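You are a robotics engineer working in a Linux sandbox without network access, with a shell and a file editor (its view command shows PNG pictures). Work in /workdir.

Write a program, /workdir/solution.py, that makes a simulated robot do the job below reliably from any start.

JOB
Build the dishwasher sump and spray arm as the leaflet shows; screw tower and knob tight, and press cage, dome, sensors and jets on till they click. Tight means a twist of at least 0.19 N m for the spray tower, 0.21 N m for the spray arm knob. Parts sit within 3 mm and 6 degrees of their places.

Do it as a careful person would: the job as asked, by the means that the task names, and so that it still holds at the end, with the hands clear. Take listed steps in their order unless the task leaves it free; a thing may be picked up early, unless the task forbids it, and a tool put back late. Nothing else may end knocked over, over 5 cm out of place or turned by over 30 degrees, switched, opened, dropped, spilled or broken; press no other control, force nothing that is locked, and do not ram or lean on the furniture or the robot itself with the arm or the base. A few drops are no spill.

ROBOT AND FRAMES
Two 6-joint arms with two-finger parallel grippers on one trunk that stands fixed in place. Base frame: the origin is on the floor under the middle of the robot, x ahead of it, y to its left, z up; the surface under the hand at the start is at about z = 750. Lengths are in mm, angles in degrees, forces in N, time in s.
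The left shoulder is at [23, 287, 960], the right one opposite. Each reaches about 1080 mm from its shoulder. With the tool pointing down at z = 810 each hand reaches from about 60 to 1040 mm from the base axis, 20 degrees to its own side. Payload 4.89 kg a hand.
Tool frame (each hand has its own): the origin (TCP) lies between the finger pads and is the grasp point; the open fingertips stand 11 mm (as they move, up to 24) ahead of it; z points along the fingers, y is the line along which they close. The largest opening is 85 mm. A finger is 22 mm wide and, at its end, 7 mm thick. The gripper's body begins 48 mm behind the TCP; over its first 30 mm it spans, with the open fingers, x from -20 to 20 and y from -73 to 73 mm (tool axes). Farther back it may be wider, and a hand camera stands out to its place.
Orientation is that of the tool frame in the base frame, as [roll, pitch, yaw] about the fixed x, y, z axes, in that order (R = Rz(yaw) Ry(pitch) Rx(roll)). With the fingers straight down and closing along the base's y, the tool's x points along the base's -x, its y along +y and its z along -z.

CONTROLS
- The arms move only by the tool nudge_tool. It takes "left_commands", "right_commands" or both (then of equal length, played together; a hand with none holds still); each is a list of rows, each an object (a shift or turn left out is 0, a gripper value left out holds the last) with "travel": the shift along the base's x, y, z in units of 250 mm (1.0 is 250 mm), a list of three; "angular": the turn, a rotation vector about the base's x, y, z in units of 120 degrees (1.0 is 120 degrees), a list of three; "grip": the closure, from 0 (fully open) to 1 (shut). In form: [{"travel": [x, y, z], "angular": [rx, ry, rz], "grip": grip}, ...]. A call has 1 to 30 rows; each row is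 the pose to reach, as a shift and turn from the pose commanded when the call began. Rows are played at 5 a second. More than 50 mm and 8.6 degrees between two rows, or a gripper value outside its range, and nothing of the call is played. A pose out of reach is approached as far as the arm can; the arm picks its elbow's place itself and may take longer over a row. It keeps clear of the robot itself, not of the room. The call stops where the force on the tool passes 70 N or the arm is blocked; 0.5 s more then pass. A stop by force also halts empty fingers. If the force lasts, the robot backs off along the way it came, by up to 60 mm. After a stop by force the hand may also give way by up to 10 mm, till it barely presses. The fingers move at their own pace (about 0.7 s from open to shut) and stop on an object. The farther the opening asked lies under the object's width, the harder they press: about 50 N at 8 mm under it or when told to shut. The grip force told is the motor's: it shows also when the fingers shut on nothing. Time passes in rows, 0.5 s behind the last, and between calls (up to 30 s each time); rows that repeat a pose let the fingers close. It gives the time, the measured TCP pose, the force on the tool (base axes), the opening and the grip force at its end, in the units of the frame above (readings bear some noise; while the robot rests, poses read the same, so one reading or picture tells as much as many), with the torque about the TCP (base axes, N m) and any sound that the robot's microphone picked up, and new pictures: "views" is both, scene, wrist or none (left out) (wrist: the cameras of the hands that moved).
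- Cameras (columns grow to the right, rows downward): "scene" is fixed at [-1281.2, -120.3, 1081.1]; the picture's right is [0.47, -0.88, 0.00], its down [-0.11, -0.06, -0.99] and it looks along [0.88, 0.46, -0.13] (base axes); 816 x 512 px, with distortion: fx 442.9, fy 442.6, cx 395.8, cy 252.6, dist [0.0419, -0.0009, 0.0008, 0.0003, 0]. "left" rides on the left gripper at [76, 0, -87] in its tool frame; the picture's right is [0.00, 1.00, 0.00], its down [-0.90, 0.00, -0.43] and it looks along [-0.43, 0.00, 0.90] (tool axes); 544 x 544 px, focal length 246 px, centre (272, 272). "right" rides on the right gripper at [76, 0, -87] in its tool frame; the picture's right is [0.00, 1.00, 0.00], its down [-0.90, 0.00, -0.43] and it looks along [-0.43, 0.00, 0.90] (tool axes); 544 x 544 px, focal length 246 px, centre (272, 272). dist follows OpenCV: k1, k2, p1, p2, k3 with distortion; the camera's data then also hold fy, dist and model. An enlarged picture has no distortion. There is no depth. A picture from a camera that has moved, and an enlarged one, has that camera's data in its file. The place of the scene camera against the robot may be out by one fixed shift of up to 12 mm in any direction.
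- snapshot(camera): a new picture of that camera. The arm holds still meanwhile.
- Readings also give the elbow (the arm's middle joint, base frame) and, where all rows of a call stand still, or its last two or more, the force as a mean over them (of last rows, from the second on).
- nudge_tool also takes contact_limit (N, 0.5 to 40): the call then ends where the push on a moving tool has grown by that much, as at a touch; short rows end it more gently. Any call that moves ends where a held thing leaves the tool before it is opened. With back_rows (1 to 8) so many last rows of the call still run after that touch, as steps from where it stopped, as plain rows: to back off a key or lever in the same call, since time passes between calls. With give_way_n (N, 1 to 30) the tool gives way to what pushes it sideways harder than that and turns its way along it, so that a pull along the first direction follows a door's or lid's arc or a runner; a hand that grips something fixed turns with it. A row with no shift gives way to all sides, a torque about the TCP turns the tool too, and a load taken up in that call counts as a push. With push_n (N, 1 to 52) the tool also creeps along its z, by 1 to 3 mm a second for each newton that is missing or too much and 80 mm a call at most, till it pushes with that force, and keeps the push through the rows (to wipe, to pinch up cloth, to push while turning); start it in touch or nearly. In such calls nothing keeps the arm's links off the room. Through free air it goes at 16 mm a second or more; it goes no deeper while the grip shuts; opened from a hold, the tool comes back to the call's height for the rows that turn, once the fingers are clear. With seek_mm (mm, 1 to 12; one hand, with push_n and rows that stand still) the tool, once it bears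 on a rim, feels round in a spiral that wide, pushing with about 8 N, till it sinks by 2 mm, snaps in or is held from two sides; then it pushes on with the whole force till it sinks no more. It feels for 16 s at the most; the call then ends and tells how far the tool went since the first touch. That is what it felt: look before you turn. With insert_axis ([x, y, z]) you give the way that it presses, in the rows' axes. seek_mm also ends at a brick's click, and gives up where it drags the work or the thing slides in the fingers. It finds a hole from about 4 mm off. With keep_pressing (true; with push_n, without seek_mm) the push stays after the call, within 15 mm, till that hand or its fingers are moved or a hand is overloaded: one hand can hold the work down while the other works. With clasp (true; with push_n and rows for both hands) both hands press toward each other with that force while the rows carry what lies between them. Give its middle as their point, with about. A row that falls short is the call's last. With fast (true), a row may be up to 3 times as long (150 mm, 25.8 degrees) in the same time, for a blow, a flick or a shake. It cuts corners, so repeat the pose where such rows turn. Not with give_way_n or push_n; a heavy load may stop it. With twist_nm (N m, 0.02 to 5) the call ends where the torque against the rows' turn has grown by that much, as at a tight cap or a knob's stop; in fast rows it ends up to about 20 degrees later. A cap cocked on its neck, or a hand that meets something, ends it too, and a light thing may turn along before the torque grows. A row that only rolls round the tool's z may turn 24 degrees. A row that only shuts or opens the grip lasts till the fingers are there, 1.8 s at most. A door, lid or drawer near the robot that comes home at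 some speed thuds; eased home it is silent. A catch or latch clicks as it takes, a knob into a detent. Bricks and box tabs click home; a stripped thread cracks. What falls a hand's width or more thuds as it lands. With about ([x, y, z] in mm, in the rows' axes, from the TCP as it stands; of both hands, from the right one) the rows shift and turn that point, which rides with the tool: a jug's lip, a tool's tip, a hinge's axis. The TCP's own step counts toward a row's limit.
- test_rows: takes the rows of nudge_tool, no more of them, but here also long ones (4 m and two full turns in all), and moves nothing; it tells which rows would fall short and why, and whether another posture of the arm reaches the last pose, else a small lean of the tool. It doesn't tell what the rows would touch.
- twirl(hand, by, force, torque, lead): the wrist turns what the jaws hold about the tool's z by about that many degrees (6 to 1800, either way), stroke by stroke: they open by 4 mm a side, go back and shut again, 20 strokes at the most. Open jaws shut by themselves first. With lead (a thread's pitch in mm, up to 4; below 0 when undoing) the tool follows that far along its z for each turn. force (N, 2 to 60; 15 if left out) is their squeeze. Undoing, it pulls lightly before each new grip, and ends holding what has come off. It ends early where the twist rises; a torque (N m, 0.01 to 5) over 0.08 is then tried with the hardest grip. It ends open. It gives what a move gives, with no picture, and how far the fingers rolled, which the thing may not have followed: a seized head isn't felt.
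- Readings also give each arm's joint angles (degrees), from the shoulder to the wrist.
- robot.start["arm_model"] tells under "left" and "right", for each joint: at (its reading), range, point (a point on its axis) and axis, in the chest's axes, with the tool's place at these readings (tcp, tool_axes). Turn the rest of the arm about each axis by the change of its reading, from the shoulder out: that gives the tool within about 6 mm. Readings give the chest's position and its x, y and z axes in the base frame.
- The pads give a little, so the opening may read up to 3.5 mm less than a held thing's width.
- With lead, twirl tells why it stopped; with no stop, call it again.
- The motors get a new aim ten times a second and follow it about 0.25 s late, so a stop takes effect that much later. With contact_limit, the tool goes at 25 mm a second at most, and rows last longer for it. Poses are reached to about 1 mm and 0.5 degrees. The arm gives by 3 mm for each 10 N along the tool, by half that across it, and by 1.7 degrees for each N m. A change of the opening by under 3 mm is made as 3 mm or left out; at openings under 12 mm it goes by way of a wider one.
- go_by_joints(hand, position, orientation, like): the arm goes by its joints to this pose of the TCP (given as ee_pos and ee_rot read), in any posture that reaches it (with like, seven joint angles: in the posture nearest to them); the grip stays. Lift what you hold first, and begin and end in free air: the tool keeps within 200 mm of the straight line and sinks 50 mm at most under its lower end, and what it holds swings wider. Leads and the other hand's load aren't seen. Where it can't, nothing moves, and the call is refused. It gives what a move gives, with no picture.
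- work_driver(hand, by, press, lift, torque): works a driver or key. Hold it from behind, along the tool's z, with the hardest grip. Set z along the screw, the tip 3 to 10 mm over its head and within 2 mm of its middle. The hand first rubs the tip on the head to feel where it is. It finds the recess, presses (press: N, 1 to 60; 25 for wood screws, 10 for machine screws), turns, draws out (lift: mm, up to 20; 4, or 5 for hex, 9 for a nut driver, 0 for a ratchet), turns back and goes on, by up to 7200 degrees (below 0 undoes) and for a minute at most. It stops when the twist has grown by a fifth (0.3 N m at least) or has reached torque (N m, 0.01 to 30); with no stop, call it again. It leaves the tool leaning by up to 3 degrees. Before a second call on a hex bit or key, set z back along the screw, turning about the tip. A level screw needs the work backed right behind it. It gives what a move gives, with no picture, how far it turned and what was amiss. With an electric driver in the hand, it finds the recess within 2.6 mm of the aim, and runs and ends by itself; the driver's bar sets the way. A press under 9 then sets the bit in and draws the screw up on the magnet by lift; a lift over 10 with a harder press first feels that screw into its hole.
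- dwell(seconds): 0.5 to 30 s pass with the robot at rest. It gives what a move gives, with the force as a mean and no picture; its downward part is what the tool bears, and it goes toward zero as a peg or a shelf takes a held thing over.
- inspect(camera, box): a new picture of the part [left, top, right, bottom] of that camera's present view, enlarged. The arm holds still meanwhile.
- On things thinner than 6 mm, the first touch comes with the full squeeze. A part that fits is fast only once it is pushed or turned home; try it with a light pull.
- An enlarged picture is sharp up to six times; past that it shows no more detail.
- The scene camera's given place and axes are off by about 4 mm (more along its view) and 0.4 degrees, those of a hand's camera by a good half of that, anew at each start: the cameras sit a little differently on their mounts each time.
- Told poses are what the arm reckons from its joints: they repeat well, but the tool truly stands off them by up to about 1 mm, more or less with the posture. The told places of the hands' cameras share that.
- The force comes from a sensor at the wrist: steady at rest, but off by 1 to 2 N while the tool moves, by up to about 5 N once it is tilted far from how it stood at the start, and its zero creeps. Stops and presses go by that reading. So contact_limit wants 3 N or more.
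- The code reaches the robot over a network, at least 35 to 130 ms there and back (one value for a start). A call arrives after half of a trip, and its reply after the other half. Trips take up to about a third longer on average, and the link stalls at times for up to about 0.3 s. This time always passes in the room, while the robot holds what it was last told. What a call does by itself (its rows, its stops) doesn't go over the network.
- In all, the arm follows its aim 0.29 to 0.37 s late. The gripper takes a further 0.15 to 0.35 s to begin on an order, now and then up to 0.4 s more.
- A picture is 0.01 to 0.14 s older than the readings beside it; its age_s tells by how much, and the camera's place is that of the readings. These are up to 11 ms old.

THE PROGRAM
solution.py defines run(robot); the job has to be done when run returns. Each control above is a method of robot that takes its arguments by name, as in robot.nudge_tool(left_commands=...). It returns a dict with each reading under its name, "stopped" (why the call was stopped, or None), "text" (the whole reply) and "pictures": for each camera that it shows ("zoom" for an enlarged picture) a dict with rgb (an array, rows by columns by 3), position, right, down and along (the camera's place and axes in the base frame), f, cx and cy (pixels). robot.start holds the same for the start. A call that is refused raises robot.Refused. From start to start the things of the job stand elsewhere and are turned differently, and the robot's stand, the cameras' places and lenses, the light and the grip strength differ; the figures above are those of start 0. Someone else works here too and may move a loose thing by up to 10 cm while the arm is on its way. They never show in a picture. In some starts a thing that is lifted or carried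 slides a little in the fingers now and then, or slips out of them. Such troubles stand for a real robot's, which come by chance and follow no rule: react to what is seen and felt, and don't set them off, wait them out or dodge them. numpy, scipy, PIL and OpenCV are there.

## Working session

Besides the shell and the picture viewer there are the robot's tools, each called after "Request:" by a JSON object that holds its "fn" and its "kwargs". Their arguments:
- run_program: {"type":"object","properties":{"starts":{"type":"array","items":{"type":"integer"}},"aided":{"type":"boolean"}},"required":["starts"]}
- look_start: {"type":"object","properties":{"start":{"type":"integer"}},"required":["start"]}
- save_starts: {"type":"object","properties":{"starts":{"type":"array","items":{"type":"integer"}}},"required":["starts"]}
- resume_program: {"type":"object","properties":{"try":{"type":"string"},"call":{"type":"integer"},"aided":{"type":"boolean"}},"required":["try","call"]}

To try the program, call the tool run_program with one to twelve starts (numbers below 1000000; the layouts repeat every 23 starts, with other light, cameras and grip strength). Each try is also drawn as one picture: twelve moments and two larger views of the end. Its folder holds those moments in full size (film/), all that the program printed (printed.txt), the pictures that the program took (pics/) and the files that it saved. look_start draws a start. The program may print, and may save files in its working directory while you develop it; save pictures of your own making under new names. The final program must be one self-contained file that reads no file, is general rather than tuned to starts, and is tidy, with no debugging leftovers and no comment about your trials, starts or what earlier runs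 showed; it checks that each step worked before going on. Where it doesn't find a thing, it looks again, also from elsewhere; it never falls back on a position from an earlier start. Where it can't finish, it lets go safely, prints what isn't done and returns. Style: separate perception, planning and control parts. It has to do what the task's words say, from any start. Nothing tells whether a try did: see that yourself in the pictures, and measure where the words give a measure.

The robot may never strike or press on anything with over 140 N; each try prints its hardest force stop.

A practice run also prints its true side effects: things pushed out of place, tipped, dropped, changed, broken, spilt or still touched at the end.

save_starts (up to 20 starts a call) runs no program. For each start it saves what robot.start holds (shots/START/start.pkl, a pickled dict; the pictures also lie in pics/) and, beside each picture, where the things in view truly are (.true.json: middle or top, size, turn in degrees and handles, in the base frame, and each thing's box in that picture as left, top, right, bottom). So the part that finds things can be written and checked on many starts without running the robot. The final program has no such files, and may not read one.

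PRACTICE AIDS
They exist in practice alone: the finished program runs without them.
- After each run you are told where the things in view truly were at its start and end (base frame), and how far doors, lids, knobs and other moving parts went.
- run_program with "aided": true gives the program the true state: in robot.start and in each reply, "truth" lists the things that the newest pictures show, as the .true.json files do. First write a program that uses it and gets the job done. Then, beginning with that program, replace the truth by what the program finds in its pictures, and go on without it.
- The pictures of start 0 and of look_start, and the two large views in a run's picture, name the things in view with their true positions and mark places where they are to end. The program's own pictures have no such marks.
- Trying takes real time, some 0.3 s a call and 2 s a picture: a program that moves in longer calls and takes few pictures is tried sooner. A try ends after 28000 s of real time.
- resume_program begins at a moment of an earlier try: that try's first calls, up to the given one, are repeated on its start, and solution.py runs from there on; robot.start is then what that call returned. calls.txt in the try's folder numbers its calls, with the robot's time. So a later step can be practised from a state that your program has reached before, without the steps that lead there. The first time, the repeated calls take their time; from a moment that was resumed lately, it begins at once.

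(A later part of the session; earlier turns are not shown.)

View /workdir/tmp/last042a.png

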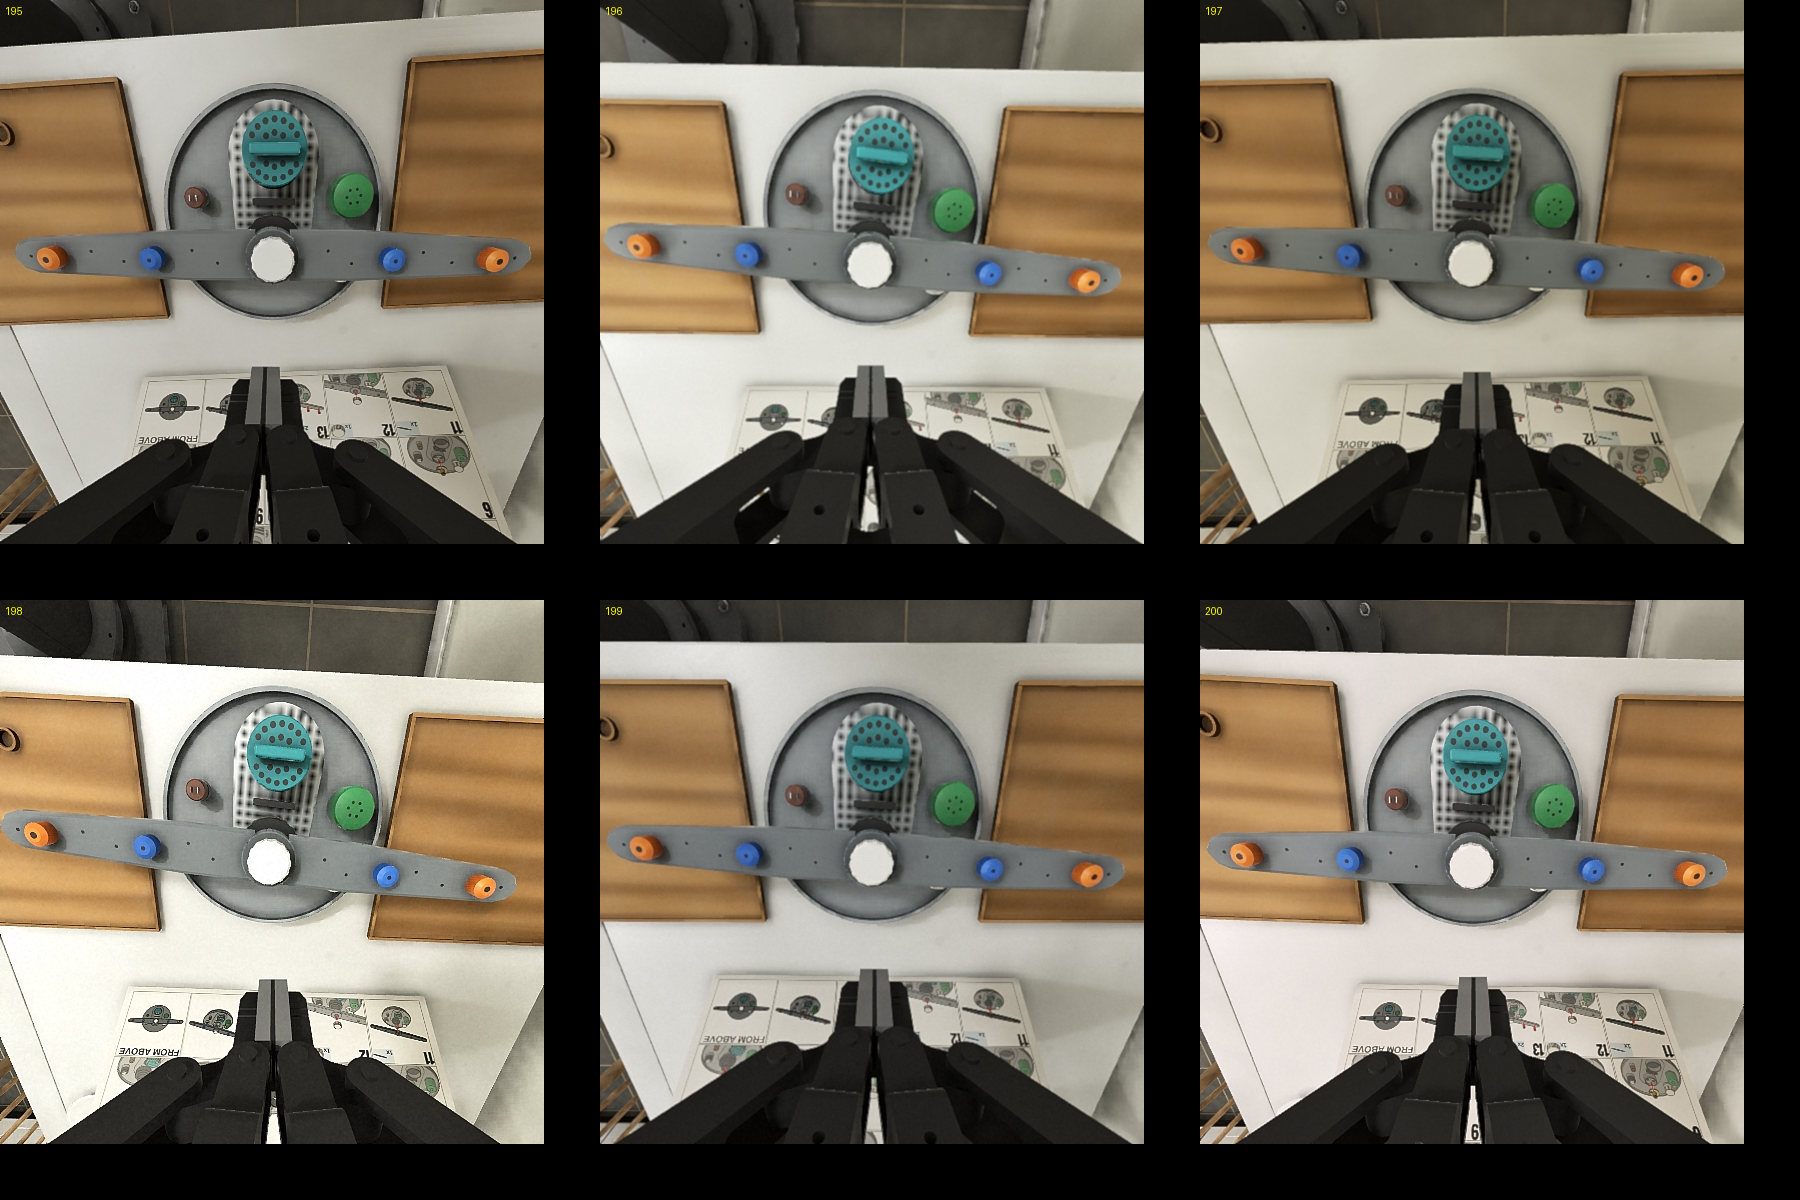

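View /workdir/tmp/last042b.png

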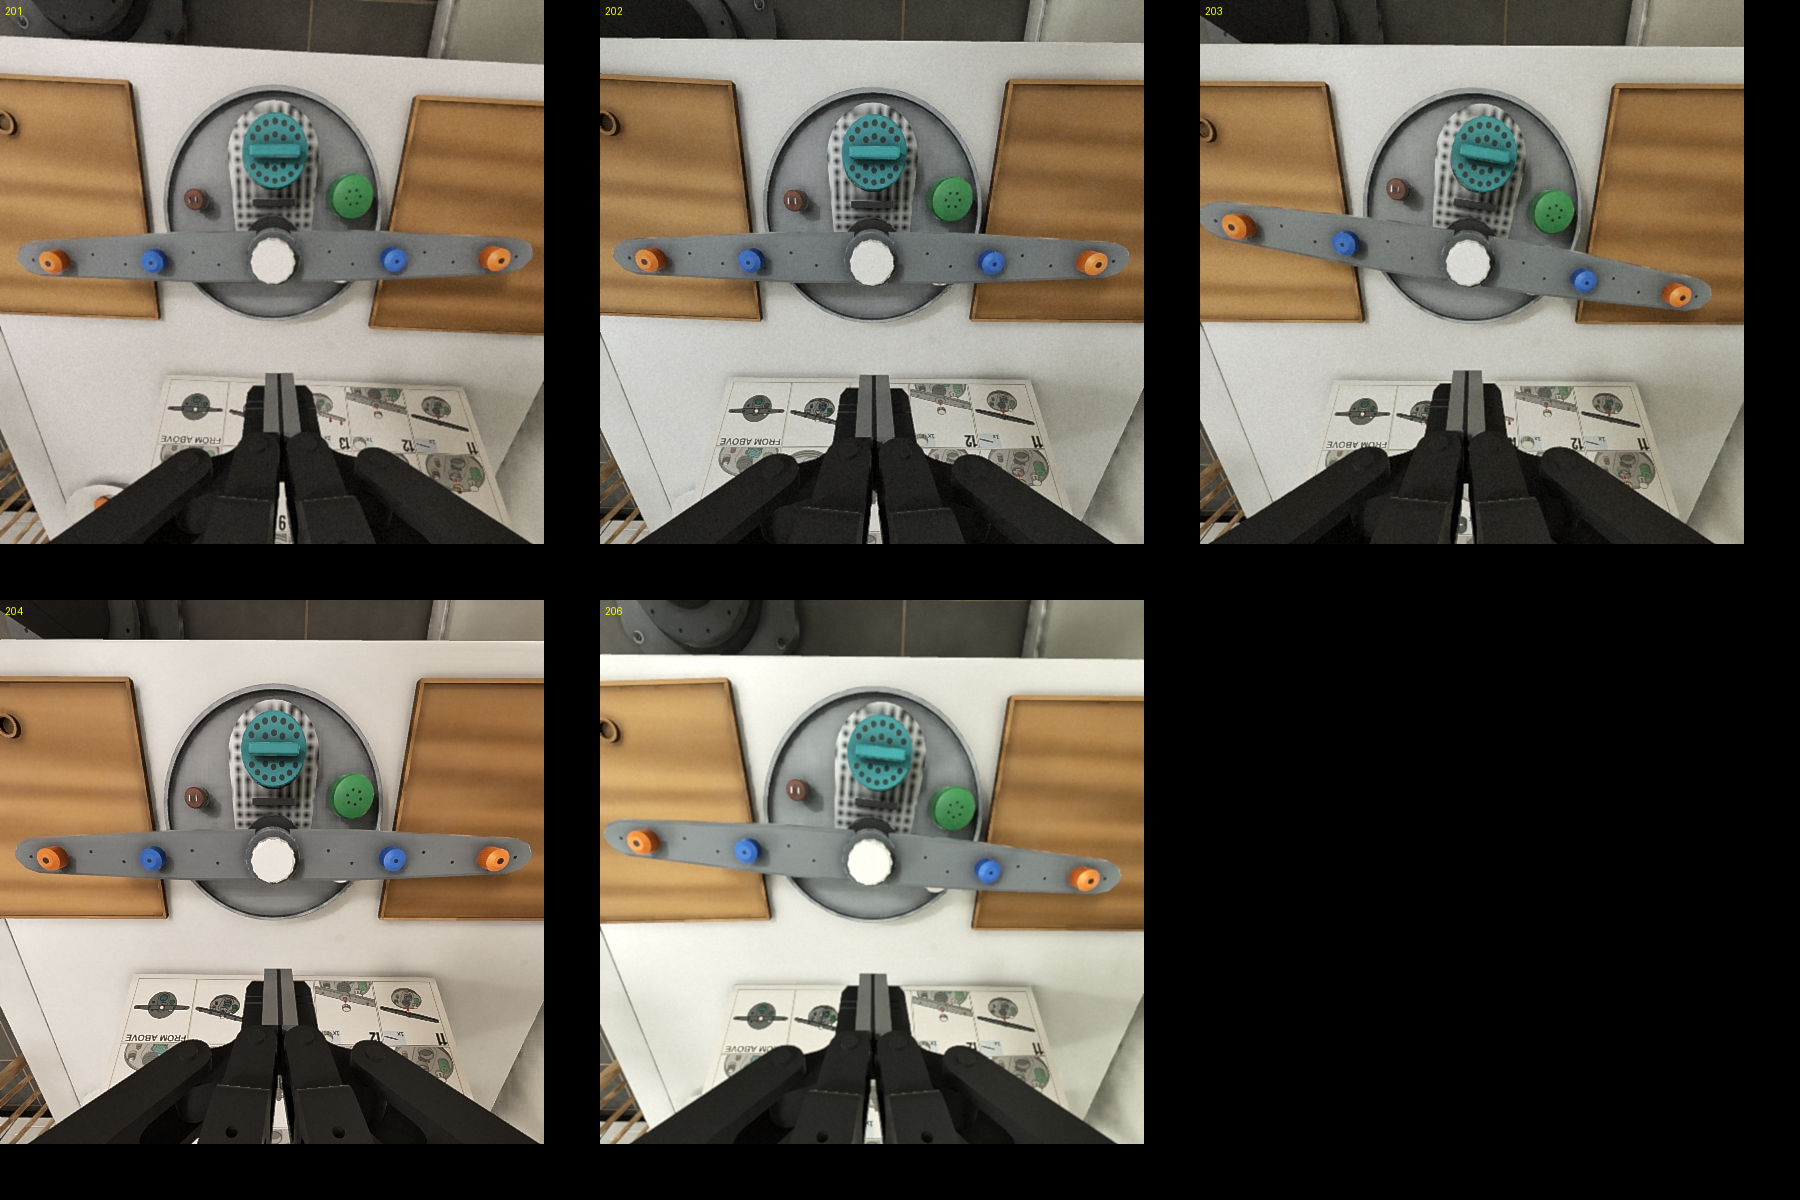

